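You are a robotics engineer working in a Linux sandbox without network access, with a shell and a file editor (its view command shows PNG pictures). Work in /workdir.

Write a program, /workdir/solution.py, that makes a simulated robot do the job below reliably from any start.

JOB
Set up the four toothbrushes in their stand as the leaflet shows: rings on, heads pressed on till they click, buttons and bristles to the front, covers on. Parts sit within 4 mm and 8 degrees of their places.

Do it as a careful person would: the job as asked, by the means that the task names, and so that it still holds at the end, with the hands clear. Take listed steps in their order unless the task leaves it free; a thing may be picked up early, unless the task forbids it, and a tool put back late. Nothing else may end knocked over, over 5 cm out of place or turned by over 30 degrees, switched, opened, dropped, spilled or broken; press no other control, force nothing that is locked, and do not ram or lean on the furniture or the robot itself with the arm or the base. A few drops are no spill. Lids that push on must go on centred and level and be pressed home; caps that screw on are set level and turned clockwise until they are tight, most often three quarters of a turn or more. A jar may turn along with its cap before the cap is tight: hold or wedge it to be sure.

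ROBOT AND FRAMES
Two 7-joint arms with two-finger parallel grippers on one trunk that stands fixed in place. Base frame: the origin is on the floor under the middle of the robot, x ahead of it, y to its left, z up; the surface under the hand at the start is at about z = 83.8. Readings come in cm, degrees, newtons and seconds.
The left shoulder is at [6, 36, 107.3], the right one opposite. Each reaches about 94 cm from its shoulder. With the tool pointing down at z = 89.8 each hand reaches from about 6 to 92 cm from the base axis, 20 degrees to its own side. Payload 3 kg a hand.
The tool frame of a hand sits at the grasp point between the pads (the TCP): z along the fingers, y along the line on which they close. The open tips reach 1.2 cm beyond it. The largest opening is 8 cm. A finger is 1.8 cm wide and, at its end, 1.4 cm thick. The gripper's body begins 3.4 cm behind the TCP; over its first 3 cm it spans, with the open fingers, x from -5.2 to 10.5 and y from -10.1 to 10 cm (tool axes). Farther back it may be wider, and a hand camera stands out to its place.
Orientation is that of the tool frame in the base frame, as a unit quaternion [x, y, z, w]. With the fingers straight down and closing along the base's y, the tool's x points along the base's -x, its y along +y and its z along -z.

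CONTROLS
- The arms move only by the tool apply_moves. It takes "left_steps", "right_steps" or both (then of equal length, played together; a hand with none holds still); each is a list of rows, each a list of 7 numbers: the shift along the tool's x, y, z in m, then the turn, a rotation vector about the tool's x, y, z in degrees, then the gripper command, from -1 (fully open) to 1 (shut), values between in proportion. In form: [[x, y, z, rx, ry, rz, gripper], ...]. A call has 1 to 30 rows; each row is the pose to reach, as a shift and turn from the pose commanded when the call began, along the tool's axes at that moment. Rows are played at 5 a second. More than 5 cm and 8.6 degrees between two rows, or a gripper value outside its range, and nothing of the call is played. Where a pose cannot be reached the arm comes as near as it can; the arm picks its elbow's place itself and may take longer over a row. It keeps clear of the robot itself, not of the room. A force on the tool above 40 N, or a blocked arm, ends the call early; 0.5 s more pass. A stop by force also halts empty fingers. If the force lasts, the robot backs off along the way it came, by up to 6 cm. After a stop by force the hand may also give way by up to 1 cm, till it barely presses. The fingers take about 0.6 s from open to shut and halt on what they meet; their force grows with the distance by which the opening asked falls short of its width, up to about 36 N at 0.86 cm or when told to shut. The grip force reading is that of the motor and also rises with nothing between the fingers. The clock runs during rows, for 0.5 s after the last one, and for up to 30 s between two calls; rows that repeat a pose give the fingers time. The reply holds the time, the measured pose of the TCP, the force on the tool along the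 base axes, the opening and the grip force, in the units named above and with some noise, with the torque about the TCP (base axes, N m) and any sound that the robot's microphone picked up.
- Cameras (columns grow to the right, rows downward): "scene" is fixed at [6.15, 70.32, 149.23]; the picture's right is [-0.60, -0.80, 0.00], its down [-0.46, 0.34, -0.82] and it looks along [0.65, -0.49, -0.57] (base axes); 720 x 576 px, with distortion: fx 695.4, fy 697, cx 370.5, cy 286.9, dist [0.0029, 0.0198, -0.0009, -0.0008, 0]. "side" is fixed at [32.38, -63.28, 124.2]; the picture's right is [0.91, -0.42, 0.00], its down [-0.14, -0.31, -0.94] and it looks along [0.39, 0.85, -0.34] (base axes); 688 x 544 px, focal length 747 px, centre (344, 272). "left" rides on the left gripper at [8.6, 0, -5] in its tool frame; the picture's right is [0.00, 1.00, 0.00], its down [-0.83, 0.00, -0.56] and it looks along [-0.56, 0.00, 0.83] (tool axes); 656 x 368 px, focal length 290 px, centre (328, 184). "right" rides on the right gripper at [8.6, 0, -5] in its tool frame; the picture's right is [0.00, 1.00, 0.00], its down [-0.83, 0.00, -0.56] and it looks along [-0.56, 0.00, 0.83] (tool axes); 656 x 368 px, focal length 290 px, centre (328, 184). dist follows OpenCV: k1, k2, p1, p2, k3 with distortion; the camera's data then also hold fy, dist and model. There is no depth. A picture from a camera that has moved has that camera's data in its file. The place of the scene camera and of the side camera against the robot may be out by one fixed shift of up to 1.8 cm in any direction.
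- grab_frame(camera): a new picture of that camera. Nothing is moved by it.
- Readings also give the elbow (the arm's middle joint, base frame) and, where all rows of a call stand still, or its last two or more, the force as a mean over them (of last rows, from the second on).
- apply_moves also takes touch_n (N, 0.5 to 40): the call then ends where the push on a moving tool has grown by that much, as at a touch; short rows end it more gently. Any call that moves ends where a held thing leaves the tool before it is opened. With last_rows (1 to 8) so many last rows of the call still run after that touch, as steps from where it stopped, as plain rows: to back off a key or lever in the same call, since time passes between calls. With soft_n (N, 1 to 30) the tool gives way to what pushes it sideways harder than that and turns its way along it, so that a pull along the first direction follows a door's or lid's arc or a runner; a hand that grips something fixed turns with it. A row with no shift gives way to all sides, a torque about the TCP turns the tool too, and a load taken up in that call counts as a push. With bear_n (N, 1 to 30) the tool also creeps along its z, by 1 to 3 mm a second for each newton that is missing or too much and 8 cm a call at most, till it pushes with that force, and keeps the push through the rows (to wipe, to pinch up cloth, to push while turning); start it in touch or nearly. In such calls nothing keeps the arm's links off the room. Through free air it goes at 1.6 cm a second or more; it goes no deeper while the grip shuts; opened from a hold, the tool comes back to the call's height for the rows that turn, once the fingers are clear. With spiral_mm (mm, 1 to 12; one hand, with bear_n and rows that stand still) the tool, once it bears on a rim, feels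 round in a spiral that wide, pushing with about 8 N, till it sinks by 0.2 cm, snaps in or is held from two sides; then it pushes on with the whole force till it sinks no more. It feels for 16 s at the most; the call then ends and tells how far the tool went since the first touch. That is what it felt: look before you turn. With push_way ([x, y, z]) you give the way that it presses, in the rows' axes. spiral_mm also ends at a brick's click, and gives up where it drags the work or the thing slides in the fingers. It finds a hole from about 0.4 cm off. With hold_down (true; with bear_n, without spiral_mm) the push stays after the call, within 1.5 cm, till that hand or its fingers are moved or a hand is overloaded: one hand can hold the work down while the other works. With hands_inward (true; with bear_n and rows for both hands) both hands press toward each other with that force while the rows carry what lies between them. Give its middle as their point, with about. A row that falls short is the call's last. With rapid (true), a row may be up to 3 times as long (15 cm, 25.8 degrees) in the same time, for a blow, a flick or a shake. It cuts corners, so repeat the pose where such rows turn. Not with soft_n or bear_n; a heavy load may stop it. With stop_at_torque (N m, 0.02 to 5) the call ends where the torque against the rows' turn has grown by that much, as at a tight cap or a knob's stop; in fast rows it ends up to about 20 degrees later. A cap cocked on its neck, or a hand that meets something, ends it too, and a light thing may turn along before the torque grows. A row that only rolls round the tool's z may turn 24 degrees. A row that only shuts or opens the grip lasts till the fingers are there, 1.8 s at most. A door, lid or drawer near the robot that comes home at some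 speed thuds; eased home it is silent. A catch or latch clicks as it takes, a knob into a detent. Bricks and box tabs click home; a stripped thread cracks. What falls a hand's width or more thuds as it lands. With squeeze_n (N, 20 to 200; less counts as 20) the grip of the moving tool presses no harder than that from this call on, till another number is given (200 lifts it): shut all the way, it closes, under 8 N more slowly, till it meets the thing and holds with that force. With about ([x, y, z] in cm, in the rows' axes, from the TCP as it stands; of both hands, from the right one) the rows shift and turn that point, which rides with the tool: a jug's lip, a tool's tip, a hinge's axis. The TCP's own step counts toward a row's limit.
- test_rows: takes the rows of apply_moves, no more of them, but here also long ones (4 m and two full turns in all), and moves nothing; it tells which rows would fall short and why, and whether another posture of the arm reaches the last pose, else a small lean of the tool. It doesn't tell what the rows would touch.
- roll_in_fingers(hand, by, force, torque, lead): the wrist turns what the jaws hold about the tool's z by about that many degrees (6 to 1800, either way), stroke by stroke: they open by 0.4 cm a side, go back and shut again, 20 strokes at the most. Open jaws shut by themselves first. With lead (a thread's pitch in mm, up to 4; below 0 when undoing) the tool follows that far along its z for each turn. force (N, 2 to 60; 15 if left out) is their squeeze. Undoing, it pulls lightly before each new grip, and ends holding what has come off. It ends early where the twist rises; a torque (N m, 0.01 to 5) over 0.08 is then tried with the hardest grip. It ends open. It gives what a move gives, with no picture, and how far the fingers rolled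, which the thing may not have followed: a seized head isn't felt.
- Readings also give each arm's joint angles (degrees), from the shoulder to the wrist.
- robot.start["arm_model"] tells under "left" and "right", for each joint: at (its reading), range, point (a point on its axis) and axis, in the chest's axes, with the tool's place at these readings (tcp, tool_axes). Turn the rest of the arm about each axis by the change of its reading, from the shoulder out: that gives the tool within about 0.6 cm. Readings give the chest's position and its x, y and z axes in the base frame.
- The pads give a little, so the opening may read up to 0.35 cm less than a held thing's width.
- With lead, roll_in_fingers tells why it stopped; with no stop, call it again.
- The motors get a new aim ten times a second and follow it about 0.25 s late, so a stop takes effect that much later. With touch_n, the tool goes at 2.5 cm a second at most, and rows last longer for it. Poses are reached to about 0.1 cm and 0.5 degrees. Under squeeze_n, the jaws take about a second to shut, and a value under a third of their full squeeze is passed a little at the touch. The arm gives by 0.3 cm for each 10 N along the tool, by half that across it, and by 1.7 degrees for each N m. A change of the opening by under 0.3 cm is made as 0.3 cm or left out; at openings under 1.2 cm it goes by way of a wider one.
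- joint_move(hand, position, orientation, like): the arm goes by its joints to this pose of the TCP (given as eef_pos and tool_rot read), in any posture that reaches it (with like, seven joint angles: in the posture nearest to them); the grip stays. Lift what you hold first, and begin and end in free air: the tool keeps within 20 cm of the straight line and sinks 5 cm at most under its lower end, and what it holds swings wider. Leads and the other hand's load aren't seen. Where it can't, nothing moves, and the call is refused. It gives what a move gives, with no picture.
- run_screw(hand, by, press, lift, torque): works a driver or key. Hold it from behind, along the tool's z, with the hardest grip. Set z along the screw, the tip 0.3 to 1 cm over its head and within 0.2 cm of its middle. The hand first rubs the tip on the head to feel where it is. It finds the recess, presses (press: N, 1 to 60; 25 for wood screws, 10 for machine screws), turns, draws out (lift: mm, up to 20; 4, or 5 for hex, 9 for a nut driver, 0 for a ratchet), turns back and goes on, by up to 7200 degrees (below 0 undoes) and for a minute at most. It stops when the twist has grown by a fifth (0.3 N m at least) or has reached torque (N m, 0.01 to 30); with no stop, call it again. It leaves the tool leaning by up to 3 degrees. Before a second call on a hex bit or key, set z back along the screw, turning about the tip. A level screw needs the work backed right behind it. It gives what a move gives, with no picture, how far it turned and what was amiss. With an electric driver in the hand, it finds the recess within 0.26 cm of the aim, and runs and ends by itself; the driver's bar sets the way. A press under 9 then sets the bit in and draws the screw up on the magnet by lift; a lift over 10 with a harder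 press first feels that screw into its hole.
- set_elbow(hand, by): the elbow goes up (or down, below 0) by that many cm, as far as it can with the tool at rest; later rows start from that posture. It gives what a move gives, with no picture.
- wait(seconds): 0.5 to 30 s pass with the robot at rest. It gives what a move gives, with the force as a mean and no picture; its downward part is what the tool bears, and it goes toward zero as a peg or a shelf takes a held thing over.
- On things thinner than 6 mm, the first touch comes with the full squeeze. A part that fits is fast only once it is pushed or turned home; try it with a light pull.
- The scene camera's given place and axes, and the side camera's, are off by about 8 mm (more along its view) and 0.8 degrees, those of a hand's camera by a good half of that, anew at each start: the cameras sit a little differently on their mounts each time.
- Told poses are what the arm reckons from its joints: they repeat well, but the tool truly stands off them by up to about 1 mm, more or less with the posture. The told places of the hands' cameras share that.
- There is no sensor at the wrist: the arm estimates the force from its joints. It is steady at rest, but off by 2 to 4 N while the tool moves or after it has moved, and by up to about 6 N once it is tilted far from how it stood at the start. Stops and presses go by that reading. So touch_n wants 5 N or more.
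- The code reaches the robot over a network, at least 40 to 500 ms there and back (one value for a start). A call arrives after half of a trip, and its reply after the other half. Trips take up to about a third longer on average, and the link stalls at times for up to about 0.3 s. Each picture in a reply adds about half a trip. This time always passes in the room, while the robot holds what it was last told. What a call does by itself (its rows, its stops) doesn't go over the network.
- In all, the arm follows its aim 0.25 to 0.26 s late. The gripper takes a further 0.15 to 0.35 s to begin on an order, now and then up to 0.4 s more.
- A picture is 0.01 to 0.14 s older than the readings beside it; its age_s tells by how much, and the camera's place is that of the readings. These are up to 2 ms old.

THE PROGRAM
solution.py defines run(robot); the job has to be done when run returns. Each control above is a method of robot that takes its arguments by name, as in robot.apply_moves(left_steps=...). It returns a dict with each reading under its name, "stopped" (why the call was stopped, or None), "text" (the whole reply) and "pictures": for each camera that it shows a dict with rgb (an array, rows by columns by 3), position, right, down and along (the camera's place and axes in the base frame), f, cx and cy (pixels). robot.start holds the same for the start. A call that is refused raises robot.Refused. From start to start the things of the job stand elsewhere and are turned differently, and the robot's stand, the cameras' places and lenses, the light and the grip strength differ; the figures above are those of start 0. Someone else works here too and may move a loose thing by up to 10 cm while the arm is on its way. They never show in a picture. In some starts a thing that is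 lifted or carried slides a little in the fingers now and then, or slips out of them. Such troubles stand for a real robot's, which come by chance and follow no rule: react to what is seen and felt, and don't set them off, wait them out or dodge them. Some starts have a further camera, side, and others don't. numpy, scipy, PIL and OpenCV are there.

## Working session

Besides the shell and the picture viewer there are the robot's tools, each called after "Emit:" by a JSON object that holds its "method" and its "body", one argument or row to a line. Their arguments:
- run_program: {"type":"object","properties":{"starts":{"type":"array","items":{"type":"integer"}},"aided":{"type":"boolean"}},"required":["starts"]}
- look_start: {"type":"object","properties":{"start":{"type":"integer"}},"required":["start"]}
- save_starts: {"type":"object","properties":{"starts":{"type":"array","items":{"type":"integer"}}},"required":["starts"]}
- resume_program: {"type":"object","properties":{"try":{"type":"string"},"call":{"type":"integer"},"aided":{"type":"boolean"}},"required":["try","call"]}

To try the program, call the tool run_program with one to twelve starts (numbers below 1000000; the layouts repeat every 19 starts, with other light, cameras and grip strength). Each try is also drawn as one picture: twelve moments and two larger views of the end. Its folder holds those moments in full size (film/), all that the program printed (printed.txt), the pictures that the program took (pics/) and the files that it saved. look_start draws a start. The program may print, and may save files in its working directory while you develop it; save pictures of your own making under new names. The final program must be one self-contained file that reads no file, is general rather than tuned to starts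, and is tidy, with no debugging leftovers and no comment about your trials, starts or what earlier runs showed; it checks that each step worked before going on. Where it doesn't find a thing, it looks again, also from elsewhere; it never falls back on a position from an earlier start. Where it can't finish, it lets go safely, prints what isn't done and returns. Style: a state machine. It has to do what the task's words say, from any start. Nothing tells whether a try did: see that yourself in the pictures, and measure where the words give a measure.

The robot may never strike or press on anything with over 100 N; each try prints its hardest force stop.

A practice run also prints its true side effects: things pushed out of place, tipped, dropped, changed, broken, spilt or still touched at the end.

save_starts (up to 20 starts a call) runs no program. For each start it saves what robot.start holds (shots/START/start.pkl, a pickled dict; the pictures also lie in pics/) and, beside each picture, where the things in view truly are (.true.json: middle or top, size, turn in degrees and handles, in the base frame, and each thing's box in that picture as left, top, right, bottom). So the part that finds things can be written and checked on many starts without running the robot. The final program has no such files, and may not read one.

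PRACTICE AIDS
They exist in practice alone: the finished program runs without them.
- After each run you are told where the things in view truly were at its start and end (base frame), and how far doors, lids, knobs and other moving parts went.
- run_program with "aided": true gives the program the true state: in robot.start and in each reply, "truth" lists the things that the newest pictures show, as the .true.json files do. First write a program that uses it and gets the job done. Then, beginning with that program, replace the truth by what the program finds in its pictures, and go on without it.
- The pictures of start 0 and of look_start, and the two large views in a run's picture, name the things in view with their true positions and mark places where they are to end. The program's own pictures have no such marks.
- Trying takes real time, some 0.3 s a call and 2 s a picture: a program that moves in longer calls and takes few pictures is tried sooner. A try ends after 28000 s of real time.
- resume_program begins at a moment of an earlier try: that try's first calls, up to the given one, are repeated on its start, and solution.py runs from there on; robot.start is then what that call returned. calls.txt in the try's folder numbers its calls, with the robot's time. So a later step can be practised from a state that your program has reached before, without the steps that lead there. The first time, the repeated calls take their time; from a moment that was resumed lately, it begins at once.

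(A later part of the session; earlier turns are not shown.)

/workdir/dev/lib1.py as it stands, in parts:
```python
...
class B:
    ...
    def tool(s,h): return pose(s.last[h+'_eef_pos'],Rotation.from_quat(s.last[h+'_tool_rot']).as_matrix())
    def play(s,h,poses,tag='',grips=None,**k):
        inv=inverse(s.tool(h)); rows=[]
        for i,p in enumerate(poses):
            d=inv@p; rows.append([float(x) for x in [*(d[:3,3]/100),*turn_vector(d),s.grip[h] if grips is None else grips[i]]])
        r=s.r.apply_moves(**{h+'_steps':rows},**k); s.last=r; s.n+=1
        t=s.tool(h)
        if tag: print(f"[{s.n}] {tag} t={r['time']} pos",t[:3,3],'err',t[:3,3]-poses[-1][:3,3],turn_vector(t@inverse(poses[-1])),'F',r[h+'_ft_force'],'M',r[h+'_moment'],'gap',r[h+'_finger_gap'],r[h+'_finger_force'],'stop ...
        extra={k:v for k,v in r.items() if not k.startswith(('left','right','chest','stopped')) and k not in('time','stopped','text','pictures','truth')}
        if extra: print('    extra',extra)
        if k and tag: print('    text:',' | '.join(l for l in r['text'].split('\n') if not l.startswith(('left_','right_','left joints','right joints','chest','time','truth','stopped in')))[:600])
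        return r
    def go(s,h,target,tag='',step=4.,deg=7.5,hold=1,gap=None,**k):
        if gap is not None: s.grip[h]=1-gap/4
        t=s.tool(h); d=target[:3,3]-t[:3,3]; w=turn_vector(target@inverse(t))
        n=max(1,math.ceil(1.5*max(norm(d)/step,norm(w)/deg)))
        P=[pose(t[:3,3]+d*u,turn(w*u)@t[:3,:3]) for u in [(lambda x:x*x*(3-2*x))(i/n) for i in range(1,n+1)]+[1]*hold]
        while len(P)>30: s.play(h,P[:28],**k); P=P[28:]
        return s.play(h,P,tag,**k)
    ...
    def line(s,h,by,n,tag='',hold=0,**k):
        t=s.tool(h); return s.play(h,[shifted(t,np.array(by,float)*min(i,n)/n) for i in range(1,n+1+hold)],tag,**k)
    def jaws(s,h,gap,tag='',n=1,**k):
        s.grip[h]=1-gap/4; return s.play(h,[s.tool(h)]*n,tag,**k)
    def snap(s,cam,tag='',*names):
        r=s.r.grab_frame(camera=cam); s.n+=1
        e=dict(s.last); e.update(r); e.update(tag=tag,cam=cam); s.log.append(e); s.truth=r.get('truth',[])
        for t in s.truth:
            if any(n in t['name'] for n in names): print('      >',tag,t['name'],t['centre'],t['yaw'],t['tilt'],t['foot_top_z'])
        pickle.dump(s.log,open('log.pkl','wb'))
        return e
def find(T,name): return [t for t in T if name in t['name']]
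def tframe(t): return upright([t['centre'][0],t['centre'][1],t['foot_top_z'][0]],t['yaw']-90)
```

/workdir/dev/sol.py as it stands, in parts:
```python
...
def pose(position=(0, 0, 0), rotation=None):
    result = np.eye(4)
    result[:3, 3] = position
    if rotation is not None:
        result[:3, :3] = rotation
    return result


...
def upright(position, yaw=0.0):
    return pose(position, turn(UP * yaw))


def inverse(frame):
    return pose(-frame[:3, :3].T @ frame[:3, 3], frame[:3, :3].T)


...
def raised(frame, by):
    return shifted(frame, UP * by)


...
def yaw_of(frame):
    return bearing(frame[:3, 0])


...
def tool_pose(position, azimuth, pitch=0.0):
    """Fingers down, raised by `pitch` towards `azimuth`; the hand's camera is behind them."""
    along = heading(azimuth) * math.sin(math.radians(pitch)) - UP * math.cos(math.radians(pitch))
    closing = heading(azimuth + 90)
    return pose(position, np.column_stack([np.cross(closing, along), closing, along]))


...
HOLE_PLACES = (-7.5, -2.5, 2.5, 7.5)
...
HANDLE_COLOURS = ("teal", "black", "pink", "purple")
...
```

```bash
cd /workdir && cat > dev/pr.sh <<'EOF'
#!/bin/bash
grep -v "text: *$" /workdir/runs/$1/printed.txt | grep -v "^ *\[\]$" | sed 's/stop stopped in row \([0-9]*\) (\(left\|right\) hand): \(.\{25\}\).*/STOP \1 \3/; s/ M \[[^]]*\]//; s/stop None//; s/toothbrush //; s/white brush //; s/blue brush //' | cut -c1-190
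EOF
chmod +x dev/pr.sh; dev/pr.sh 008_start0 | head -24; python -c "
import pickle
L=pickle.load(open('runs/008_start0/log.pkl','rb'))
for t in L[0]['truth']: print(t['name'],t['centre'],t['yaw'])
"
```

```text
[7] at t=263.6 pos [75.3   1.18 88.98] err [ 0.04 -0.02 -0.02] [-0.34  0.    0.43] F [-0.5, 0.6, 0.8] gap 3.49 0.0 
[8] shut t=265.0 pos [75.3   1.18 88.98] err [0. 0. 0.] [0. 0. 0.] F [-0.3, 0.8, 1.1] gap 0.72 35.9 
[9] lift1 t=267.2 pos [75.29  1.17 89.98] err [-0.01 -0.01  0.  ] [0. 0. 0.] F [-0.9, -0.9, -0.7] gap 0.72 35.9 
[10] lift4 t=269.2 pos [75.27  1.19 93.02] err [-0.02  0.02  0.04] [0. 0. 0.] F [-0.6, -1.5, -0.7] gap 0.72 36.3 
      > lifted head [75.2, 1.2, 92.2] -91.0 0 [88.6, 95.8]
      > lifted head [75.2, -5.5, 88.2] -51.0 0 [84.6, 91.8]
      > lifted head [75.1, -12.0, 88.2] -121.0 0 [84.6, 91.8]
[14] over t=272.9 pos [ 74.86   1.89 104.33] err [  2.47 -25.73  -0.17] [ 0.3  -0.21 31.94] F [-0.3, -1.4, 0.6] gap 0.72 35.7 
      > over head [74.8, 1.9, 103.5] -92.0 0 [99.9, 107.1]
      > over head [75.2, -5.5, 88.2] -51.0 0 [84.6, 91.8]
      > over head [75.1, -12.0, 88.2] -121.0 0 [84.6, 91.8]
[16] down t=276.5 pos [ 74.81   1.92 100.85] err [-0.05  0.03  0.02] [0. 0. 0.] F [0.1, -1.0, 0.0] gap 0.72 35.9 
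      > down teal handle [72.4, 27.6, 92.1] -124.0 0 [84.7, 99.6]
      > down head [74.7, 1.9, 100.1] -92.0 0 [96.5, 103.7]
      > down head [75.2, -5.5, 88.2] -51.0 0 [84.6, 91.8]
      > down head [75.1, -12.0, 88.2] -121.0 0 [84.6, 91.8]
[18] push t=278.3 pos [ 74.81   1.92 100.64] err [ 0.    0.   -0.01] [0. 0. 0.] F [-0.1, -2.2, 1.2] gap 0.72 36.3 
[19] push t=279.9 pos [ 74.8    1.92 100.49] err [-0.01  0.    0.05] [0. 0. 0.] F [-0.4, -1.3, 0.0] gap 0.72 36.0 
[20] push t=281.5 pos [ 74.8    1.91 100.24] err [ 0.   -0.01 -0.05] [0. 0. 0.] F [-0.1, -0.8, -0.7] gap 0.72 36.4 
[21] push t=283.1 pos [ 74.83   1.94 100.02] err [ 0.03  0.03 -0.02] [0. 0. 0.] F [-0.3, 0.8, -0.3] gap 0.72 35.9 
[22] push t=284.7 pos [74.8   1.9  99.88] err [-0.03 -0.04  0.06] [0. 0. 0.] F [0.2, 0.5, 0.2] gap 0.72 35.5 
[23] push t=286.4 pos [74.8   1.91 99.63] err [ 0.    0.01 -0.05] [0. 0. 0.] F [0.8, 0.1, 0.3] gap 0.72 35.8 
[24] push t=288.0 pos [74.81  1.9  99.45] err [ 0.01 -0.01  0.02] [0. 0. 0.] F [0.6, -0.3, 1.1] gap 0.72 36.0 
[25] push t=289.6 pos [74.84  1.92 99.23] err [ 0.03  0.02 -0.02] [0. 0. 0.] F [0.2, -0.3, -0.3] gap 0.72 36.1 
toothbrush stand [68.2, 21.4, 85.6] -124.0
teal toothbrush handle [72.4, 27.6, 92.1] -124.0
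yellow marker ring [72.4, 27.6, 97.1] -123.0
blue brush cover [66.3, 1.3, 85.8] -91.0
black toothbrush handle [69.6, 23.5, 92.1] -124.0
red marker ring [69.5, 23.5, 97.1] -123.0
blue brush cover [66.2, -5.3, 85.8] -91.0
pink toothbrush handle [66.9, 19.3, 92.1] -123.0
green marker ring [66.9, 19.4, 97.1] -123.0
blue brush cover [65.0, -13.8, 85.8] 74.0
purple toothbrush handle [64.1, 15.2, 92.1] -124.0
orange marker ring [64.1, 15.2, 97.1] -121.0
blue brush cover [66.1, -18.5, 85.8] -91.0
white brush head [75.2, 1.2, 88.2] -91.0
white brush head [75.2, -5.5, 88.2] -51.0
white brush head [75.1, -12.0, 88.2] -121.0
```

```bash
cd /workdir && python -c "
import pickle
L=pickle.load(open('runs/008_start0/log.pkl','rb'))
for l in L:
    if l['tag']=='over': print({k:v for k,v in l.items() if k not in ('pictures','truth','text')}); print()
"; sed -n 10,18p runs/008_start0/calls.txt | cut -c1-300; sed -n 8,16p runs/008_start0/printed.txt | cut -c1-400
```

```text
{'stopped': None, 'time': 272.9, 'left_eef_pos': [50.08, 49.96, 115.01], 'left_tool_rot': [0.001, 1.0, -0.003, -0.001], 'left_ft_force': [-0.1, -1.2, -0.3], 'left_moment': [-0.01, -0.01, -0.14], 'left_finger_gap': 4.03, 'left_finger_force': 0.0, 'left_joint angles': [-8.9, -17.5, -7.9, 125.6, -2.3, 72.0, -15.7], 'left_elbow': [4.1, 36.81, 139.91], 'right_eef_pos': [74.86, 1.89, 104.33], 'right_tool_rot': [0.018, 1.0, 0.003, 0.001], 'right_ft_force': [-0.3, -1.4, 0.6], 'right_moment': [0.09, -0.27, -0.03], 'right_finger_gap': 0.72, 'right_finger_force': 35.7, 'right_joint angles': [26.8, 61.8, 7.1, 25.7, -6.1, 92.4, 32.1], 'right_elbow': [33.78, -20.8, 114.98], 'right hand out of reach, approached as far as the arm can': 'row 1 (row 1: the arm is stretched; short by 0.4 cm and 0.0 degrees)', "right joints allow a turn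 about the tool's z of": [90.0, -240.0], 'chest position': [-0.0, -0.0, 107.3], 'chest axes': [[1.0, 0.0, 0.0], [0.0, 1.0, 0.0], [0.0, 0.0, 1.0]], 'taken': '', 'tag': 'over', 'cam': 'right'}

{'stopped': None, 'time': 315.1, 'left_eef_pos': [50.08, 49.96, 115.01], 'left_tool_rot': [0.001, 1.0, -0.003, -0.001], 'left_ft_force': [-0.8, -1.1, 0.1], 'left_moment': [0.12, 0.01, -0.15], 'left_finger_gap': 4.03, 'left_finger_force': 0.1, 'left_joint angles': [-8.9, -17.5, -7.9, 125.6, -2.3, 72.0, -15.7], 'left_elbow': [4.09, 36.9, 139.91], 'right_eef_pos': [73.73, 0.72, 109.9], 'right_tool_rot': [-0.219, 0.976, 0.002, 0.004], 'right_ft_force': [0.0, -0.3, -0.6], 'right_moment': [0.09, -0.19, -0.12], 'right_finger_gap': 0.72, 'right_finger_force': 35.6, 'right_joint angles': [26.0, 55.6, 7.9, 28.7, -6.5, 95.4, 4.5], 'right_elbow': [33.12, -21.5, 118.41], 'right hand out of reach, approached as far as the arm can': 'row 2 (row 2: the arm is stretched; short by 0.9 cm and 2.0 degrees)', "right joints allow a turn about the tool's z of": [120.0, -210.0], 'chest position': [-0.0, -0.0, 107.3], 'chest axes': [[1.0, 0.0, 0.0], [0.0, 1.0, 0.0], [0.0, 0.0, 1.0]], 'taken': '', 'tag': 'over', 'cam': 'right'}

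{'stopped': None, 'time': 372.2, 'left_eef_pos': [50.06, 50.0, 114.99], 'left_tool_rot': [0.0, 1.0, -0.003, -0.001], 'left_ft_force': [-0.8, -0.6, 0.4], 'left_moment': [0.03, -0.06, 0.06], 'left_finger_gap': 4.03, 'left_finger_force': 0.1, 'left_joint angles': [-8.9, -17.5, -7.9, 125.6, -2.3, 72.0, -15.7], 'left_elbow': [4.09, 36.9, 139.91], 'right_eef_pos': [68.97, 9.48, 107.7], 'right_tool_rot': [0.283, 0.959, 0.001, 0.001], 'right_ft_force': [-1.7, 0.2, 0.9], 'right_moment': [-0.01, -0.39, -0.05], 'right_finger_gap': 0.72, 'right_finger_force': 35.6, 'right_joint angles': [36.8, 57.7, -3.2, 27.9, 2.7, 94.1, 68.2], 'right_elbow': [31.2, -17.69, 117.21], 'right hand out of reach, approached as far as the arm can': 'row 2 (row 2: the arm is stretched; short by 3.1 cm and 0.0 degrees)', "right joints allow a turn about the tool's z of": [50.0, -280.0], 'chest position': [-0.0, -0.0, 107.3], 'chest axes': [[1.0, 0.0, 0.0], [0.0, 1.0, 0.0], [0.0, 0.0, 1.0]], 'taken': '', 'tag': 'over', 'cam': 'right'}

10 15.2 s apply_moves
11 17.6 s apply_moves
12 19.9 s apply_moves
13 20.9 s apply_moves
14 21.0 s grab_frame
15 24.9 s apply_moves
16 25.1 s grab_frame
17 26.7 s apply_moves
18 28.1 s apply_moves
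[14] over t=272.9 pos [ 74.86   1.89 104.33] err [  2.47 -25.73  -0.17] [ 0.3  -0.21 31.94] F [-0.3, -1.4, 0.6] M [0.09, -0.27, -0.03] gap 0.72 35.7 stop None
      > over white brush head [74.8, 1.9, 103.5] -92.0 0 [99.9, 107.1]
      > over white brush head [75.2, -5.5, 88.2] -51.0 0 [84.6, 91.8]
      > over white brush head [75.1, -12.0, 88.2] -121.0 0 [84.6, 91.8]
[16] down t=276.5 pos [ 74.81   1.92 100.85] err [-0.05  0.03  0.02] [0. 0. 0.] F [0.1, -1.0, 0.0] M [0.23, -0.2, 0.08] gap 0.72 35.9 stop None
    text: 
      > down teal toothbrush handle [72.4, 27.6, 92.1] -124.0 0 [84.7, 99.6]
      > down white brush head [74.7, 1.9, 100.1] -92.0 0 [96.5, 103.7]
      > down white brush head [75.2, -5.5, 88.2] -51.0 0 [84.6, 91.8]
```

```bash
cd /workdir && sed -i "s/if not k.startswith(('left','right','chest','stopped')) and/if not k.startswith(('left_','right_','left joints','right joints','chest','stopped','taken')) and/" dev/lib1.py && cat > solution.py <<'EOF'
import sys; sys.path.insert(0,'/workdir/dev')
from lib1 import *
def run(robot):
    b=B(robot); h='left'
    b.go('left',tool_pose([55,35,115],0)); b.go('right',tool_pose([45,-45,115],0)); T=b.snap('scene')['truth']
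    S=tframe(find(T,'stand')[0]); heads=sorted(find(T,'brush head'),key=lambda t:-t['centre'][1])
    for k,(t,off,dyaw,az,pitch) in enumerate(zip(heads,(0,0.15,0.3),(0,10,0),(-1,0,-30),(5,20,28))):
        P=tframe(t); P=P@pose([-.06,0,0]); G=tool_pose(P[:3,3]+[0,0,4.4],az,pitch); rel=inverse(P)@G
        via=tool_pose([62,8,111],az,pitch)
        b.go(h,via,gap=3.5); b.go(h,raised(G,6),hold=2); b.snap(h,'above',)
        b.go(h,G,'at',step=2,hold=2); b.jaws(h,0,'shut',n=2); 
        b.line(h,[0,0,1],6,'lift1',hold=2); b.line(h,[0,0,4],6,'lift5',hold=1); b.snap(h,'lifted','head'); b.go(h,via)
        H=S@upright([off,HOLE_PLACES[k],0.9+12.7],dyaw); A=H@rel
        b.go(h,raised(A,9)); b.go(h,raised(A,2.7),'over',hold=2); b.snap(h,'over','head')
        b.line(h,[0,0,-3.5],14,'down',touch_n=6); b.snap(h,'down','head',HANDLE_COLOURS[k])
        if b.tool(h)[2,3]>A[2,3]+1.5:
            b.play(h,[b.tool(h)]*3,'spiral',bear_n=10,spiral_mm=4,push_way=[float(x) for x in -b.tool(h)[2,:3]]); b.snap(h,'spiral','head',HANDLE_COLOURS[k])
        for i in range(10):
            r=b.line(h,[0,0,-.2],2,'push',hold=3)
            if r[h+'_ft_force'][2]>30 or r['stopped']: break
        b.snap(h,'pushed','head',HANDLE_COLOURS[k])
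        b.line(h,[0,0,.8],4,'ease',hold=2)
        b.jaws(h,3.5,'open',n=3); b.line(h,[0,0,6],4); b.snap(h,'after','head',HANDLE_COLOURS[k])
EOF
```

```text
(no output)
```

Emit:
{"method": "resume_program", "body": {
  "try": "007_start0",
  "call": 148,
  "aided": true
}}

```text
start 0: the program ran to its end; ended at 408 s after 91 calls; force stops 0; side effects: none; picture: runs/009_start0/film.png
truly, at the start (base frame, cm): toothbrush stand middle [68.2, 21.4, 85.6], turned -124.0 degrees; teal toothbrush handle middle [74.4, 46.4, 92.0], turned -89.0 degrees; yellow marker ring middle [65.3, 52.8, 85.0], turned -89.0 degrees; blue brush cover middle [66.3, 1.3, 85.8], turned -91.0 degrees; black toothbrush handle middle [74.1, 59.6, 92.0], turned -89.0 degrees; red marker ring middle [65.5, 39.6, 85.0], turned -89.0 degrees; blue brush cover middle [66.2, -5.3, 85.8], turned -91.0 degrees; pink toothbrush handle middle [74.5, 39.8, 92.0], turned -89.0 degrees; green marker ring middle [65.1, 59.4, 85.0], turned -89.0 degrees; blue brush cover middle [65.0, -13.8, 85.8], turned 74.0 degrees; purple toothbrush handle middle [74.2, 53.0, 92.0], turned -89.0 degrees; orange marker ring middle [65.4, 46.2, 85.0], turned -89.0 degrees; blue brush cover middle [66.1, -18.5, 85.8], turned -91.0 degrees; white brush head middle [75.2, 1.2, 88.2], turned -91.0 degrees; white brush head middle [75.2, -5.5, 88.2], turned -51.0 degrees; white brush head middle [75.1, -12.0, 88.2], turned -121.0 degrees
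truly, at the end (base frame, cm): toothbrush stand middle [68.2, 21.4, 85.6], turned -124.0 degrees; teal toothbrush handle middle [72.4, 27.6, 92.1], turned -125.0 degrees; yellow marker ring middle [72.4, 27.5, 97.1], turned -124.0 degrees; blue brush cover middle [66.4, 1.2, 85.8], turned -91.0 degrees; black toothbrush handle middle [69.5, 23.5, 92.1], turned -125.0 degrees; red marker ring middle [69.5, 23.5, 97.1], turned -123.0 degrees; blue brush cover middle [66.3, -5.4, 85.8], turned -91.0 degrees; pink toothbrush handle middle [66.9, 19.4, 92.1], turned -122.0 degrees; green marker ring middle [66.9, 19.4, 97.1], turned -120.0 degrees; blue brush cover middle [65.1, -13.9, 85.8], turned 74.0 degrees; purple toothbrush handle middle [64.1, 15.2, 92.1], turned -124.0 degrees; orange marker ring middle [64.1, 15.2, 97.1], turned -121.0 degrees; blue brush cover middle [66.2, -18.6, 85.8], turned -91.0 degrees; white brush head middle [72.4, 27.6, 101.5], turned -123.0 degrees; white brush head middle [69.5, 23.6, 101.4], turned -129.0 degrees; white brush head middle [66.8, 19.4, 101.1], turned -128.0 degrees
, 27.6, 101.5] -123.0 0 [97.9, 105.1]
      > spiral white brush head [69.5, 23.5, 101.4] -129.0 0 [97.8, 105.0]
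      > spiral white brush head [66.7, 19.6, 101.6] -127.0 0 [98.0, 105.2]
[78] push t=389.7 pos [ 66.58  19.66 102.64] err [0.01 0.01 0.19] [-0.06 -0.21  0.02] F [1.3, -3.2, 13.6] M [0.07, 0.13, 0.08] gap 0.72 29.2 stop None
[79] push t=391.3 pos [ 66.61  19.62 102.63] err [ 0.03 -0.04  0.19] [-0.04 -0.13 -0.02] F [1.3, -3.2, 16.7] M [0.07, 0.19, 0.11] gap 0.72 28.8 stop None
[80] push t=392.9 pos [ 66.65  19.62 102.62] err [0.04 0.   0.19] [ 0.07 -0.14  0.04] F [1.2, -3.3, 19.9] M [0.01, 0.18, 0.05] gap 0.72 29.6 stop None
[81] push t=394.5 pos [ 66.61  19.64 102.37] err [-0.04  0.02 -0.05] [0. 0. 0.] F [0.2, -2.5, 18.5] M [0.02, 0.02, -0.03] gap 0.72 29.2 stop None
[82] push t=396.1 pos [ 66.65  19.63 102.19] err [ 0.04 -0.01  0.02] [-0.11  0.03 -0.03] F [-0.3, -2.9, 18.7] M [-0.02, 0.04, 0.12] gap 0.72 28.6 stop None
    extra {'heard': 'snap'}
[83] push t=397.7 pos [ 66.65  19.64 102.15] err [0.   0.01 0.16] [0.14 0.07 0.02] F [-1.1, -3.5, 21.9] M [0.19, -0.03, 0.09] gap 0.72 28.4 stop None
[84] push t=399.3 pos [ 66.6   19.65 102.15] err [-0.05  0.01  0.2 ] [-0.06 -0.1   0.11] F [-0.7, -3.7, 23.3] M [0.15, 0.07, 0.05] gap 0.72 28.9 stop None
[85] push t=400.9 pos [ 66.66  19.64 102.14] err [ 0.06 -0.01  0.19] [-0.03 -0.11  0.01] F [-1.3, -3.6, 28.7] M [0.17, 0.26, 0.08] gap 0.72 29.0 stop None
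[86] push t=402.6 pos [ 66.63  19.65 102.14] err [-0.03  0.01  0.2 ] [-0.03 -0.11  0.01] F [-0.7, -4.0, 30.1] M [0.17, 0.16, 0.16] gap 0.72 29.2 stop None
      > pushed pink toothbrush handle [66.8, 19.5, 92.1] -122.0 0 [84.7, 99.6]
      > pushed white brush head [72.4, 27.6, 101.5] -123.0 0 [97.9, 105.1]
      > pushed white brush head [69.5, 23.6, 101.4] -129.0 0 [97.8, 105.0]
      > pushed white brush head [66.7, 19.6, 101.1] -128.0 1 [97.5, 104.7]
[88] ease t=404.6 pos [ 66.62  19.65 102.14] err [-0.01  0.   -0.8 ] [ 0.02  0.34 -0.16] F [0.4, -3.7, 17.3] M [0.25, -0.13, 0.03] gap 0.72 29.1 stop None
[89] open t=406.8 pos [ 66.63  19.62 102.15] err [ 0.01 -0.03  0.01] [-0.06 -0.1   0.11] F [0.5, -2.7, 2.5] M [0.25, 0.05, 0.14] gap 3.53 0.0 stop None
      > after pink toothbrush handle [66.9, 19.4, 92.1] -122.0 0 [84.7, 99.6]
      > after white brush head [72.4, 27.6, 101.5] -123.0 0 [97.9, 105.1]
      > after white brush head [69.5, 23.6, 101.4] -129.0 0 [97.8, 105.0]
      > after white brush head [66.8, 19.4, 101.1] -128.0 0 [97.5, 104.7]
```

```bash
cd /workdir && dev/pr.sh $(ls runs | tail -1) | grep -v "head \[75" | head -75
```

```text
[7] at t=262.6 pos [75.23  1.21 89.01] err [-0.03  0.01  0.01] [ 0.05  0.18 -0.14] F [-0.4, -0.1, 0.8] gap 3.53 0.0 
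[8] shut t=265.0 pos [75.23  1.21 89.01] err [0. 0. 0.] [0. 0. 0.] F [-0.3, -0.2, 0.9] gap 0.72 26.8 
[9] lift1 t=267.2 pos [75.25  1.22 90.  ] err [ 0.02  0.01 -0.01] [0. 0. 0.] F [-1.0, -0.6, 0.2] gap 0.72 26.9 
[10] lift5 t=269.3 pos [75.27  1.2  93.96] err [ 0.02 -0.02 -0.04] [0. 0. 0.] F [0.1, -0.5, -0.6] gap 0.72 26.4 
[14] over t=276.3 pos [ 72.32  27.58 104.52] err [-0.07 -0.04  0.02] [ 0.    0.08 -0.11] F [0.8, -0.2, 1.1] gap 0.72 27.1 
      > over head [72.3, 27.6, 103.7] -123.0 0 [100.1, 107.3]
[16] down t=278.8 pos [ 72.32  27.59 103.08] err [0.   0.01 2.06] [0. 0. 0.] F [0.4, -0.5, -0.2] gap 0.72 26.2 STOP 9 the force on the tool cha
      > down teal handle [72.4, 27.5, 92.3] -125.0 0 [84.8, 99.7]
      > down head [72.3, 27.5, 102.3] -124.0 0 [98.6, 105.9]
[18] push t=280.6 pos [ 72.34  27.56 102.95] err [ 0.02 -0.03  0.07] [-0.03 -0.11  0.  ] F [-0.5, -1.0, 0.7] gap 0.72 26.6 
[19] push t=282.2 pos [ 72.28  27.62 102.97] err [-0.06  0.06  0.22] [0. 0. 0.] F [0.0, -1.7, 4.0] gap 0.72 26.9 
[20] push t=283.9 pos [ 72.34  27.61 102.88] err [ 0.06 -0.01  0.11] [ 0.04 -0.25  0.01] F [-0.2, -1.3, 6.1] gap 0.72 26.5 
[21] push t=285.5 pos [ 72.29  27.54 102.72] err [-0.05 -0.07  0.04] [ 0.03  0.11 -0.  ] F [-0.4, -0.9, 6.9] gap 0.72 26.4 
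[22] push t=287.1 pos [ 72.34  27.56 102.59] err [0.05 0.02 0.07] [-0.03 -0.11  0.  ] F [-0.5, -0.4, 8.5] gap 0.72 26.4 
[23] push t=288.7 pos [ 72.34  27.56 102.54] err [0.   0.   0.15] [-0.03 -0.11  0.  ] F [0.0, -1.1, 10.6] gap 0.72 26.6 
[24] push t=290.3 pos [ 72.36  27.62 102.5 ] err [0.02 0.06 0.16] [-0.03 -0.11  0.  ] F [-0.6, -1.1, 13.2] gap 0.72 26.4 
[25] push t=291.9 pos [ 72.38  27.58 102.45] err [ 0.02 -0.04  0.15] [ 0.11 -0.03  0.01] F [-0.9, -1.0, 15.3] gap 0.72 26.6 
[26] push t=293.6 pos [ 72.33  27.56 102.39] err [-0.05 -0.02  0.14] [-0.14 -0.08 -0.  ] F [-0.5, -0.6, 17.8] gap 0.72 26.2 
[27] push t=295.2 pos [ 72.35  27.54 102.34] err [ 0.02 -0.02  0.15] [0. 0. 0.] F [-0.2, -0.7, 20.0] gap 0.72 25.9 
      > pushed teal handle [72.4, 27.5, 92.1] -125.0 0 [84.7, 99.6]
      > pushed head [72.4, 27.5, 101.5] -124.0 0 [97.9, 105.1]
[29] ease t=297.1 pos [ 72.3   27.61 102.35] err [-0.05  0.07 -0.79] [-0.01  0.36 -0.01] F [0.4, -1.9, 7.5] gap 0.72 26.3 
[30] open t=299.2 pos [ 72.3   27.61 102.35] err [0. 0. 0.] [0. 0. 0.] F [0.0, -2.0, 1.0] gap 3.53 0.0 
      > after teal handle [72.4, 27.6, 92.1] -125.0 0 [84.7, 99.6]
      > after head [72.4, 27.6, 101.5] -124.0 0 [97.9, 105.1]
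[36] at t=308.6 pos [75.26 -5.51 89.02] err [ 0.01 -0.05  0.02] [0.21 0.08 0.15] F [-0.3, -1.8, 1.6] gap 3.53 0.1 
[37] shut t=311.0 pos [75.25 -5.51 89.25] err [-0.01  0.    0.23] [-0.11 -0.23 -0.02] F [-1.5, -1.0, 4.7] gap 0.68 27.3 
[38] lift1 t=313.2 pos [75.25 -5.51 90.06] err [ 0.    0.   -0.19] [-0.    0.11  0.  ] F [-0.2, -1.4, 1.0] gap 0.68 26.9 
[39] lift5 t=315.3 pos [75.22 -5.51 94.07] err [-0.03  0.    0.01] [0. 0. 0.] F [0.4, -2.0, 1.1] gap 0.68 27.7 
      > lifted head [72.4, 27.6, 101.5] -124.0 0 [97.9, 105.1]
[43] over t=323.3 pos [ 69.43  23.54 104.43] err [-0.04 -0.02 -0.07] [-0.3   0.09  0.3 ] F [0.2, -0.8, 1.3] gap 0.68 27.2 
      > over head [72.4, 27.6, 101.5] -124.0 0 [97.9, 105.1]
      > over head [69.4, 23.4, 103.4] -128.0 2 [99.8, 107.1]
[45] down t=325.6 pos [ 69.47  23.5  103.3 ] err [ 0.04 -0.04  2.37] [ 0.13 -0.21  0.04] F [-0.5, -1.7, 0.9] gap 0.68 27.5 STOP 7 the force on the tool cha
      > down black handle [69.5, 23.4, 92.2] -125.0 0 [84.8, 99.7]
      > down head [72.4, 27.6, 101.5] -124.0 0 [97.9, 105.1]
      > down head [69.5, 23.4, 102.3] -128.0 2 [98.7, 105.9]
[47] push t=327.4 pos [ 69.44  23.56 103.22] err [-0.03  0.06  0.12] [ 0.25  0.38 -0.14] F [-0.6, -2.1, 2.9] gap 0.68 27.3 
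[48] push t=329.0 pos [ 69.46  23.57 103.22] err [0.02 0.01 0.2 ] [-0.06 -0.1   0.01] F [-0.4, -2.1, 5.6] gap 0.68 27.5 
[49] push t=330.6 pos [ 69.49  23.54 103.05] err [ 0.03 -0.03  0.03] [0. 0. 0.] F [-0.1, -1.6, 7.3] gap 0.68 27.4 
[50] push t=332.2 pos [ 69.5   23.51 102.86] err [ 0.01 -0.03  0.01] [0. 0. 0.] F [-0.3, -0.9, 7.5] gap 0.68 27.2 
[51] push t=333.8 pos [ 69.55  23.53 102.77] err [0.05 0.02 0.11] [ 0.02 -0.14  0.12] F [-0.6, -1.3, 9.6] gap 0.68 27.3 
[52] push t=335.4 pos [ 69.49  23.55 102.74] err [-0.06  0.02  0.17] [-0.06 -0.1   0.01] F [-0.5, -1.1, 11.2] gap 0.68 27.1 
[53] push t=337.1 pos [ 69.52  23.56 102.7 ] err [0.03 0.01 0.16] [ 0.04 -0.16  0.03] F [-0.7, -1.3, 13.1] gap 0.68 27.4 
[54] push t=338.7 pos [ 69.52  23.56 102.61] err [0.   0.   0.11] [-0.16 -0.04 -0.01] F [-0.8, -1.0, 15.7] gap 0.68 27.1 
[55] push t=340.3 pos [ 69.56  23.55 102.57] err [ 0.04 -0.01  0.16] [ 0.1  -0.06  0.02] F [-1.3, -0.9, 17.5] gap 0.68 27.4 
[56] push t=341.9 pos [ 69.52  23.56 102.39] err [-0.04  0.01  0.02] [ 0.04 -0.16  0.03] F [-1.6, -0.8, 18.8] gap 0.68 26.7 
      > pushed black handle [69.6, 23.5, 92.1] -125.0 0 [84.7, 99.6]
      > pushed head [72.4, 27.6, 101.5] -124.0 0 [97.9, 105.1]
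      > pushed head [69.5, 23.4, 101.4] -129.0 2 [97.7, 105.0]
[58] ease t=343.9 pos [ 69.53  23.54 102.39] err [ 0.01 -0.02 -0.8 ] [ 0.14  0.44 -0.06] F [-2.1, -1.6, 6.2] gap 0.68 27.1 
[59] open t=345.9 pos [ 69.52  23.54 102.41] err [-0.01  0.    0.02] [ 0.02 -0.01 -0.1 ] F [-1.9, -1.3, 0.9] gap 3.46 0.1 
      > after black handle [69.6, 23.5, 92.1] -125.0 0 [84.7, 99.6]
      > after head [72.4, 27.6, 101.5] -123.0 0 [97.9, 105.1]
      > after head [69.5, 23.5, 101.4] -129.0 1 [97.8, 105.0]
[65] at t=355.1 pos [ 75.17 -12.01  89.05] err [0.02 0.02 0.05] [ 0.03  0.06 -0.22] F [1.4, -1.0, 2.0] gap 3.46 0.1 
[66] shut t=357.4 pos [ 75.17 -12.02  89.3 ] err [ 0.   -0.01  0.25] [0. 0. 0.] F [0.4, -0.7, 5.4] gap 0.72 29.4 
[67] lift1 t=359.6 pos [ 75.15 -12.02  90.  ] err [-0.02  0.   -0.3 ] [0. 0. 0.] F [0.0, -1.2, 1.7] gap 0.72 29.1 
[68] lift5 t=361.6 pos [ 75.11 -12.04  94.07] err [-0.04 -0.02  0.07] [0. 0. 0.] F [0.3, -2.7, 1.4] gap 0.72 29.2 
      > lifted head [72.4, 27.6, 101.5] -123.0 0 [97.9, 105.1]
      > lifted head [69.5, 23.5, 101.4] -129.0 1 [97.8, 105.0]
[72] over t=368.2 pos [ 66.53  19.53 104.48] err [-0.02  0.03 -0.02] [-0.09 -0.02 -0.33] F [0.6, -1.9, 2.3] gap 0.72 28.6 
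      > over head [72.4, 27.6, 101.5] -123.0 0 [97.9, 105.1]
      > over head [69.5, 23.5, 101.4] -129.0 1 [97.8, 105.0]
      > over head [66.6, 19.5, 103.4] -126.0 1 [99.8, 107.0]
[74] down t=370.5 pos [ 66.53  19.52 103.36] err [ 0.   -0.01  2.38] [0. 0. 0.] F [0.1, -2.5, 0.8] gap 0.72 28.9 STOP 7 the force on the tool cha
      > down pink handle [66.8, 19.4, 92.2] -123.0 1 [84.7, 99.7]
      > down head [72.4, 27.6, 101.5] -123.0 0 [97.9, 105.1]
      > down head [69.5, 23.5, 101.4] -129.0 1 [97.8, 105.0]
      > down head [66.6, 19.4, 102.3] -126.0 1 [98.7, 106.0]
[76] spiral t=387.9 pos [ 66.57  19.65 102.65] err [ 0.04  0.13 -0.71] [-0.22 -0.43 -0.13] F [1.6, -3.0, 10.3] gap 0.72 29.3 
    extra {'the left tool went since the first touch': [0.07, 0.15, -0.62]}
    text: the left tool went since the first touch: [0.07, 0.15, -0.62]
      > spiral pink handle [66.8, 19.5, 92.2] -122.0 1 [84.7, 99.6]
      > spiral head [72.4, 27.6, 101.5] -123.0 0 [97.9, 105.1]
```

```bash
cd /workdir
cat > solution.py <<'EOF'
import sys; sys.path.insert(0,'/workdir/dev')
from lib1 import *
def run(robot):
    b=B(robot); h='left'
    b.go('left',tool_pose([55,35,115],0),squeeze_n=200); T=b.snap('scene')['truth']
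    S=tframe(find(T,'stand')[0]); covers=sorted(find(T,'cover'),key=lambda t:-t['centre'][1])
    # regrip head 0 and press with bear_n; press head 1 from the top
    H=S@upright([0,HOLE_PLACES[0],0.9+13.2]); G=tool_pose(H[:3,3]+[0,0,4.5],yaw_of(S)+180,0)
    b.go(h,raised(G,6),gap=3); b.go(h,G,step=2,hold=2); b.jaws(h,0,'shut',n=2)
    b.play(h,[b.tool(h)]*15,'bear',bear_n=30); b.snap(h,'pushed','head')
    b.jaws(h,3,'open',n=3); b.line(h,[0,0,6],4)
    H=S@upright([0,HOLE_PLACES[1],0.9+13.2]); G=tool_pose(H[:3,3]+[0,0,4.5],yaw_of(S)+180,0)
    b.go(h,raised(G,6),gap=3); b.go(h,G,step=2,hold=2); b.jaws(h,0,'shut',n=2)
    b.line(h,[0,0,-2.5],20,'press',touch_n=34); b.snap(h,'pushed','head')
    b.line(h,[0,0,.5],5,'pull',hold=3); b.snap(h,'pulled','head','black')
    b.line(h,[0,0,-1.5],10,'press',touch_n=8)
    b.jaws(h,3,'open',n=3); b.line(h,[0,0,6],4)
    for k,(t,off,dyaw,az,pitch) in enumerate(zip(covers,(0.35,0.1,0.35),(0,0,90),(-1,-1,-16),(0,10,20))):
        P=tframe(t); P=upright(P[:3,3],az+180); G=tool_pose(P[:3,3]+[0,0,2.2],az,pitch); rel=inverse(P)@G
        via=tool_pose([60,8,112],az,pitch)
        b.go(h,via,gap=4); b.go(h,raised(G,6),hold=2); b.snap(h,'above',)
        b.go(h,G,'at',step=2,hold=2); b.jaws(h,0,'shut',n=2); 
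        b.line(h,[0,0,1],6,'lift1',hold=2); b.line(h,[0,0,4],6,'lift5',hold=1); b.snap(h,'lifted'); b.go(h,via)
        H=S@upright([off,HOLE_PLACES[k],0.9+12.8+7.2],dyaw); A=H@rel
        b.go(h,raised(A,4)); b.go(h,raised(A,0.7),'over',hold=2); b.snap(h,'over','cover')
        b.line(h,[0,0,-3.5],14,'down',touch_n=6); b.snap(h,'down','cover')
        for i in range(5):
            r=b.line(h,[0,0,-.2],2,'push',hold=3)
            if r[h+'_ft_force'][2]>15 or r['stopped']: break
        b.snap(h,'pushed','cover')
        b.jaws(h,4,'open',n=3); b.line(h,[0,0,4],4); b.snap(h,'after','cover','head')
EOF
```

```text
(no output)
```

Emit:
{"method": "resume_program", "body": {
  "try": "009_start0",
  "call": 239,
  "aided": true
}}

```text
start 0: the program ran to its end; ended at 552 s after 88 calls; force stops 0; side effects: none; picture: runs/010_start0/film.png
truly, at the start (base frame, cm): toothbrush stand middle [68.2, 21.4, 85.6], turned -124.0 degrees; teal toothbrush handle middle [74.4, 46.4, 92.0], turned -89.0 degrees; yellow marker ring middle [65.3, 52.8, 85.0], turned -89.0 degrees; blue brush cover middle [66.3, 1.3, 85.8], turned -91.0 degrees; black toothbrush handle middle [74.1, 59.6, 92.0], turned -89.0 degrees; red marker ring middle [65.5, 39.6, 85.0], turned -89.0 degrees; blue brush cover middle [66.2, -5.3, 85.8], turned -91.0 degrees; pink toothbrush handle middle [74.5, 39.8, 92.0], turned -89.0 degrees; green marker ring middle [65.1, 59.4, 85.0], turned -89.0 degrees; blue brush cover middle [65.0, -13.8, 85.8], turned 74.0 degrees; purple toothbrush handle middle [74.2, 53.0, 92.0], turned -89.0 degrees; orange marker ring middle [65.4, 46.2, 85.0], turned -89.0 degrees; blue brush cover middle [66.1, -18.5, 85.8], turned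 -91.0 degrees; white brush head middle [75.2, 1.2, 88.2], turned -91.0 degrees; white brush head middle [75.2, -5.5, 88.2], turned -51.0 degrees; white brush head middle [75.1, -12.0, 88.2], turned -121.0 degrees
truly, at the end (base frame, cm): toothbrush stand middle [68.2, 21.4, 85.6], turned -124.0 degrees; teal toothbrush handle middle [72.5, 27.6, 92.1], turned -125.0 degrees; yellow marker ring middle [72.5, 27.6, 97.1], turned -124.0 degrees; blue brush cover middle [72.2, 27.7, 103.8], turned -124.0 degrees; black toothbrush handle middle [69.6, 23.4, 92.1], turned -125.0 degrees; red marker ring middle [69.5, 23.5, 97.1], turned -124.0 degrees; blue brush cover middle [69.4, 23.6, 103.8], turned -125.0 degrees; pink toothbrush handle middle [66.9, 19.4, 92.1], turned -122.0 degrees; green marker ring middle [66.9, 19.4, 97.1], turned -120.0 degrees; blue brush cover middle [66.6, 19.5, 103.8], turned 146.0 degrees; purple toothbrush handle middle [64.1, 15.2, 92.1], turned -124.0 degrees; orange marker ring middle [64.1, 15.2, 97.1], turned -121.0 degrees; blue brush cover middle [66.2, -18.8, 85.8], turned -90.0 degrees; white brush head middle [72.4, 27.7, 101.1], turned -123.0 degrees; white brush head middle [69.5, 23.5, 101.1], turned -129.0 degrees; white brush head middle [66.8, 19.4, 101.1], turned -128.0 degrees
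-125.0 1 [102.5, 105.0]
      > over blue brush cover [66.5, 19.4, 106.5] 146.0 0 [105.3, 107.8]
      > over blue brush cover [66.2, -18.8, 85.8] -90.0 0 [84.6, 87.1]
[78] down t=539.6 pos [ 66.56  19.49 104.76] err [0.04 0.01 0.72] [0. 0. 0.] F [-0.1, -1.0, 1.7] M [0.03, -0.22, -0.08] gap 2.23 35.9 stop stopped in row 14 (left hand): the force on the tool changed by as much as was asked; the commanded pose now lies on the row's line, as far along as the tool got
    text: 
      > down blue brush cover [72.2, 27.7, 103.8] -124.0 0 [102.5, 105.0]
      > down blue brush cover [69.4, 23.6, 103.8] -125.0 0 [102.5, 105.0]
      > down blue brush cover [66.5, 19.4, 103.8] 146.0 0 [102.5, 105.0]
      > down blue brush cover [66.2, -18.8, 85.8] -90.0 0 [84.6, 87.1]
[80] push t=541.4 pos [ 66.58  19.47 104.76] err [ 0.02 -0.02  0.2 ] [ 0.07 -0.09 -0.11] F [0.0, -0.9, 4.3] M [0.06, -0.22, -0.05] gap 2.23 36.2 stop None
[81] push t=543.0 pos [ 66.59  19.47 104.75] err [0.01 0.   0.19] [-0.06 -0.16  0.07] F [0.0, -1.1, 7.8] M [0.15, -0.23, -0.14] gap 2.23 36.5 stop None
[82] push t=544.6 pos [ 66.59  19.45 104.75] err [ 0.   -0.02  0.2 ] [-0.05 -0.15 -0.03] F [0.1, -0.6, 11.2] M [0.18, -0.02, -0.12] gap 2.23 36.0 stop None
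[83] push t=546.3 pos [ 66.56  19.47 104.74] err [-0.03  0.02  0.19] [ 0.06 -0.12  0.04] F [0.3, -0.3, 14.3] M [0.16, -0.02, -0.11] gap 2.23 35.8 stop None
[84] push t=547.9 pos [ 66.56  19.46 104.74] err [ 0.   -0.01  0.2 ] [0. 0. 0.] F [0.1, -0.3, 17.7] M [0.16, -0.01, -0.1] gap 2.23 36.9 stop None
      > pushed blue brush cover [72.2, 27.7, 103.8] -124.0 0 [102.5, 105.0]
      > pushed blue brush cover [69.4, 23.6, 103.8] -125.0 0 [102.5, 105.0]
      > pushed blue brush cover [66.5, 19.4, 103.8] 146.0 0 [102.5, 105.0]
      > pushed blue brush cover [66.2, -18.8, 85.8] -90.0 0 [84.6, 87.1]
[86] open t=550.2 pos [ 66.55  19.47 104.75] err [-0.01  0.01  0.01] [0. 0. 0.] F [0.2, -1.3, 0.6] M [0.24, -0.16, -0.12] gap 4.03 0.0 stop None
      > after blue brush cover [72.2, 27.7, 103.8] -124.0 0 [102.5, 105.0]
      > after blue brush cover [69.4, 23.6, 103.8] -125.0 0 [102.5, 105.0]
      > after blue brush cover [66.6, 19.5, 103.8] 146.0 0 [102.5, 105.0]
      > after blue brush cover [66.2, -18.8, 85.8] -90.0 0 [84.6, 87.1]
      > after white brush head [72.4, 27.7, 101.1] -123.0 0 [97.5, 104.7]
      > after white brush head [69.5, 23.5, 101.1] -129.0 0 [97.5, 104.7]
      > after white brush head [66.8, 19.4, 101.1] -128.0 0 [97.5, 104.7]
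```

```bash
cd /workdir && dev/pr.sh $(ls runs | tail -1) | grep -v "head \[75\|85.8\]" | head -62
```

```text
[5] shut t=417.0 pos [ 72.35  27.62 102.47] err [0.   0.01 0.02] [-0.03 -0.11  0.  ] F [-1.4, -1.0, 0.5] gap 0.72 36.0 
[6] bear t=420.6 pos [ 72.53  27.55 102.06] err [ 0.18 -0.07 -0.41] [ 0.13 -0.76 -0.03] F [-3.9, 1.2, 30.8] gap 0.72 36.0 
    extra {'heard': 'snap'}
    text: heard: snap
      > pushed head [72.5, 27.5, 101.1] -123.0 0 [97.5, 104.7]
      > pushed head [69.5, 23.6, 101.4] -129.0 0 [97.8, 105.0]
      > pushed head [66.8, 19.4, 101.1] -128.0 0 [97.5, 104.7]
[8] open t=423.3 pos [ 72.58  27.64 102.09] err [0.05 0.09 0.03] [-0.08  0.14 -0.  ] F [-0.7, 0.3, 1.5] gap 3.02 0.1 
[12] shut t=429.6 pos [ 69.58  23.5  102.41] err [ 0.    0.01 -0.02] [ 0.18  0.19 -0.25] F [-0.7, -0.7, 0.2] gap 0.72 35.8 
[13] press t=434.3 pos [ 69.77  23.44 102.14] err [ 0.19 -0.06  2.23] [ 0.19 -0.54 -0.  ] F [-1.4, 0.5, 3.1] gap 0.72 35.8 STOP 20 the force on the tool cha
    extra {'heard': 'snap'}
    text: heard: snap
      > pushed head [72.4, 27.7, 101.1] -123.0 0 [97.5, 104.7]
      > pushed head [69.6, 23.5, 101.1] -129.0 0 [97.5, 104.7]
      > pushed head [66.8, 19.4, 101.1] -128.0 0 [97.5, 104.7]
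[15] pull t=436.7 pos [ 69.57  23.48 102.55] err [-0.2   0.04 -0.09] [-0.08  0.51  0.  ] F [0.0, 0.1, -0.4] gap 0.72 35.9 
      > pulled black handle [69.5, 23.5, 92.5] -125.0 0 [85.1, 100.0]
      > pulled head [72.4, 27.7, 101.1] -123.0 0 [97.5, 104.7]
      > pulled head [69.5, 23.5, 101.5] -129.0 0 [97.9, 105.1]
      > pulled head [66.8, 19.4, 101.1] -128.0 0 [97.5, 104.7]
[17] press t=439.0 pos [ 69.66  23.47 102.15] err [ 0.09 -0.01  1.1 ] [0. 0. 0.] F [0.5, -0.7, 0.3] gap 0.72 36.0 STOP 8 the force on the tool cha
[18] open t=440.6 pos [ 69.65  23.47 102.14] err [-0.01  0.   -0.01] [0. 0. 0.] F [0.5, -0.6, -0.1] gap 3.02 0.1 
[23] at t=449.3 pos [66.42  1.27 86.83] err [0.02 0.07 0.03] [0.12 0.11 0.2 ] F [-0.2, -0.4, 1.3] gap 4.0 0.1 
[24] shut t=450.7 pos [66.42  1.27 86.83] err [0. 0. 0.] [-0.   -0.11 -0.  ] F [-0.2, -0.4, 1.3] gap 2.23 36.3 
[25] lift1 t=452.9 pos [66.44  1.25 87.81] err [ 0.02 -0.02 -0.02] [0. 0. 0.] F [-0.5, -1.0, -0.6] gap 2.23 35.5 
[26] lift5 t=454.9 pos [66.4   1.26 91.8 ] err [-0.04  0.01 -0.01] [0.   0.11 0.  ] F [-0.8, -1.2, 0.1] gap 2.23 36.0 
[30] over t=461.7 pos [ 72.06  27.78 107.57] err [-0.04 -0.03 -0.03] [ 0.11 -0.03 -0.55] F [0.2, -0.3, 0.3] gap 2.23 36.5 
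      > over cover [72.1, 27.8, 106.6] -124.0 0 [105.3, 107.8]
[32] down t=465.5 pos [ 72.08  27.77 104.76] err [ 0.02 -0.01  0.69] [ 0.01 -0.36  0.11] F [0.3, -0.1, 0.3] gap 2.23 35.8 STOP 14 the force on the tool cha
      > down cover [72.1, 27.7, 103.8] -124.0 0 [102.5, 105.0]
[34] push t=467.3 pos [ 72.1   27.76 104.76] err [ 0.02 -0.01  0.2 ] [-0.03 -0.11 -0.11] F [-0.1, -0.2, 3.5] gap 2.23 35.9 
[35] push t=468.9 pos [ 72.12  27.78 104.76] err [0.02 0.02 0.2 ] [-0.01  0.36  0.11] F [-0.1, 0.2, 6.4] gap 2.23 36.4 
[36] push t=470.5 pos [ 72.11  27.78 104.75] err [-0.01  0.    0.19] [-0.03 -0.11 -0.  ] F [-0.1, 0.5, 10.0] gap 2.23 36.3 
[37] push t=472.1 pos [ 72.12  27.75 104.75] err [ 0.01 -0.03  0.2 ] [0. 0. 0.] F [-0.9, 0.2, 12.7] gap 2.23 35.9 
[38] push t=473.8 pos [ 72.14  27.77 104.75] err [0.02 0.02 0.2 ] [-0.03 -0.11 -0.11] F [-1.2, -0.2, 15.9] gap 2.23 35.7 
      > pushed cover [72.1, 27.8, 103.8] -124.0 0 [102.5, 105.0]
[40] open t=476.0 pos [ 72.15  27.77 104.75] err [0.01 0.   0.  ] [0. 0. 0.] F [-1.3, 0.3, 0.5] gap 4.03 0.0 
      > after cover [72.1, 27.8, 103.8] -124.0 0 [102.5, 105.0]
      > after head [72.4, 27.7, 101.1] -123.0 0 [97.5, 104.7]
      > after head [69.5, 23.5, 101.1] -130.0 0 [97.5, 104.7]
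      > after head [66.8, 19.4, 101.1] -128.0 0 [97.5, 104.7]
[46] at t=485.4 pos [66.34 -5.42 86.77] err [ 0.04 -0.02 -0.03] [-0.14  0.13 -0.05] F [0.3, -0.2, 1.0] gap 4.03 0.1 
[47] shut t=487.1 pos [66.33 -5.41 86.77] err [-0.01  0.01  0.  ] [0. 0. 0.] F [0.2, -0.1, 1.0] gap 2.23 36.2 
[48] lift1 t=489.3 pos [66.3  -5.41 87.77] err [-0.03  0.    0.  ] [0. 0. 0.] F [0.0, -0.4, 0.0] gap 2.23 36.2 
[49] lift5 t=491.3 pos [66.29 -5.4  91.73] err [-0.01  0.01 -0.04] [0. 0. 0.] F [-1.1, -1.3, -0.2] gap 2.23 36.2 
[53] over t=497.9 pos [ 69.54  23.49 107.56] err [ 0.02 -0.04 -0.04] [ 0.01 -0.21 -0.2 ] F [-0.2, -2.1, 1.0] gap 2.23 35.9 
      > over cover [72.1, 27.8, 103.8] -124.0 0 [102.5, 105.0]
      > over cover [69.5, 23.5, 106.6] -125.0 0 [105.4, 107.9]
[55] down t=501.6 pos [ 69.53  23.51 104.73] err [-0.01  0.02  0.67] [0. 0. 0.] F [-0.1, -0.5, 1.3] gap 2.23 36.2 STOP 14 the force on the tool cha
      > down cover [72.2, 27.7, 103.8] -124.0 0 [102.5, 105.0]
      > down cover [69.6, 23.5, 103.8] -125.0 0 [102.5, 105.1]
[57] push t=503.4 pos [ 69.53  23.51 104.73] err [0.  0.  0.2] [0. 0. 0.] F [-0.4, -0.4, 4.6] gap 2.23 36.8 
[58] push t=505.0 pos [ 69.55  23.51 104.72] err [0.02 0.   0.19] [-0.03 -0.11  0.  ] F [-0.7, -0.3, 7.8] gap 2.23 35.7 
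[59] push t=506.7 pos [ 69.57  23.5  104.72] err [ 0.02 -0.01  0.2 ] [-0.03 -0.11  0.  ] F [-1.1, -0.3, 11.0] gap 2.23 36.1 
[60] push t=508.3 pos [ 69.57  23.51 104.72] err [0.   0.01 0.2 ] [0. 0. 0.] F [-1.1, 0.3, 14.1] gap 2.23 35.9 
[61] push t=509.9 pos [ 69.55  23.49 104.71] err [-0.02 -0.02  0.19] [ 0.08 -0.14  0.01] F [-1.7, 0.1, 17.0] gap 2.23 36.3 
      > pushed cover [72.2, 27.7, 103.8] -124.0 0 [102.5, 105.0]
      > pushed cover [69.6, 23.5, 103.8] -125.0 1 [102.5, 105.1]
[63] open t=512.1 pos [ 69.53  23.49 104.71] err [-0.02  0.    0.  ] [0. 0. 0.] F [-0.8, -0.3, 0.4] gap 4.03 0.1 
      > after cover [72.2, 27.7, 103.8] -124.0 0 [102.5, 105.0]
      > after cover [69.3, 23.6, 103.8] -125.0 1 [102.5, 105.0]
      > after head [72.4, 27.7, 101.1] -123.0 0 [97.5, 104.7]
```

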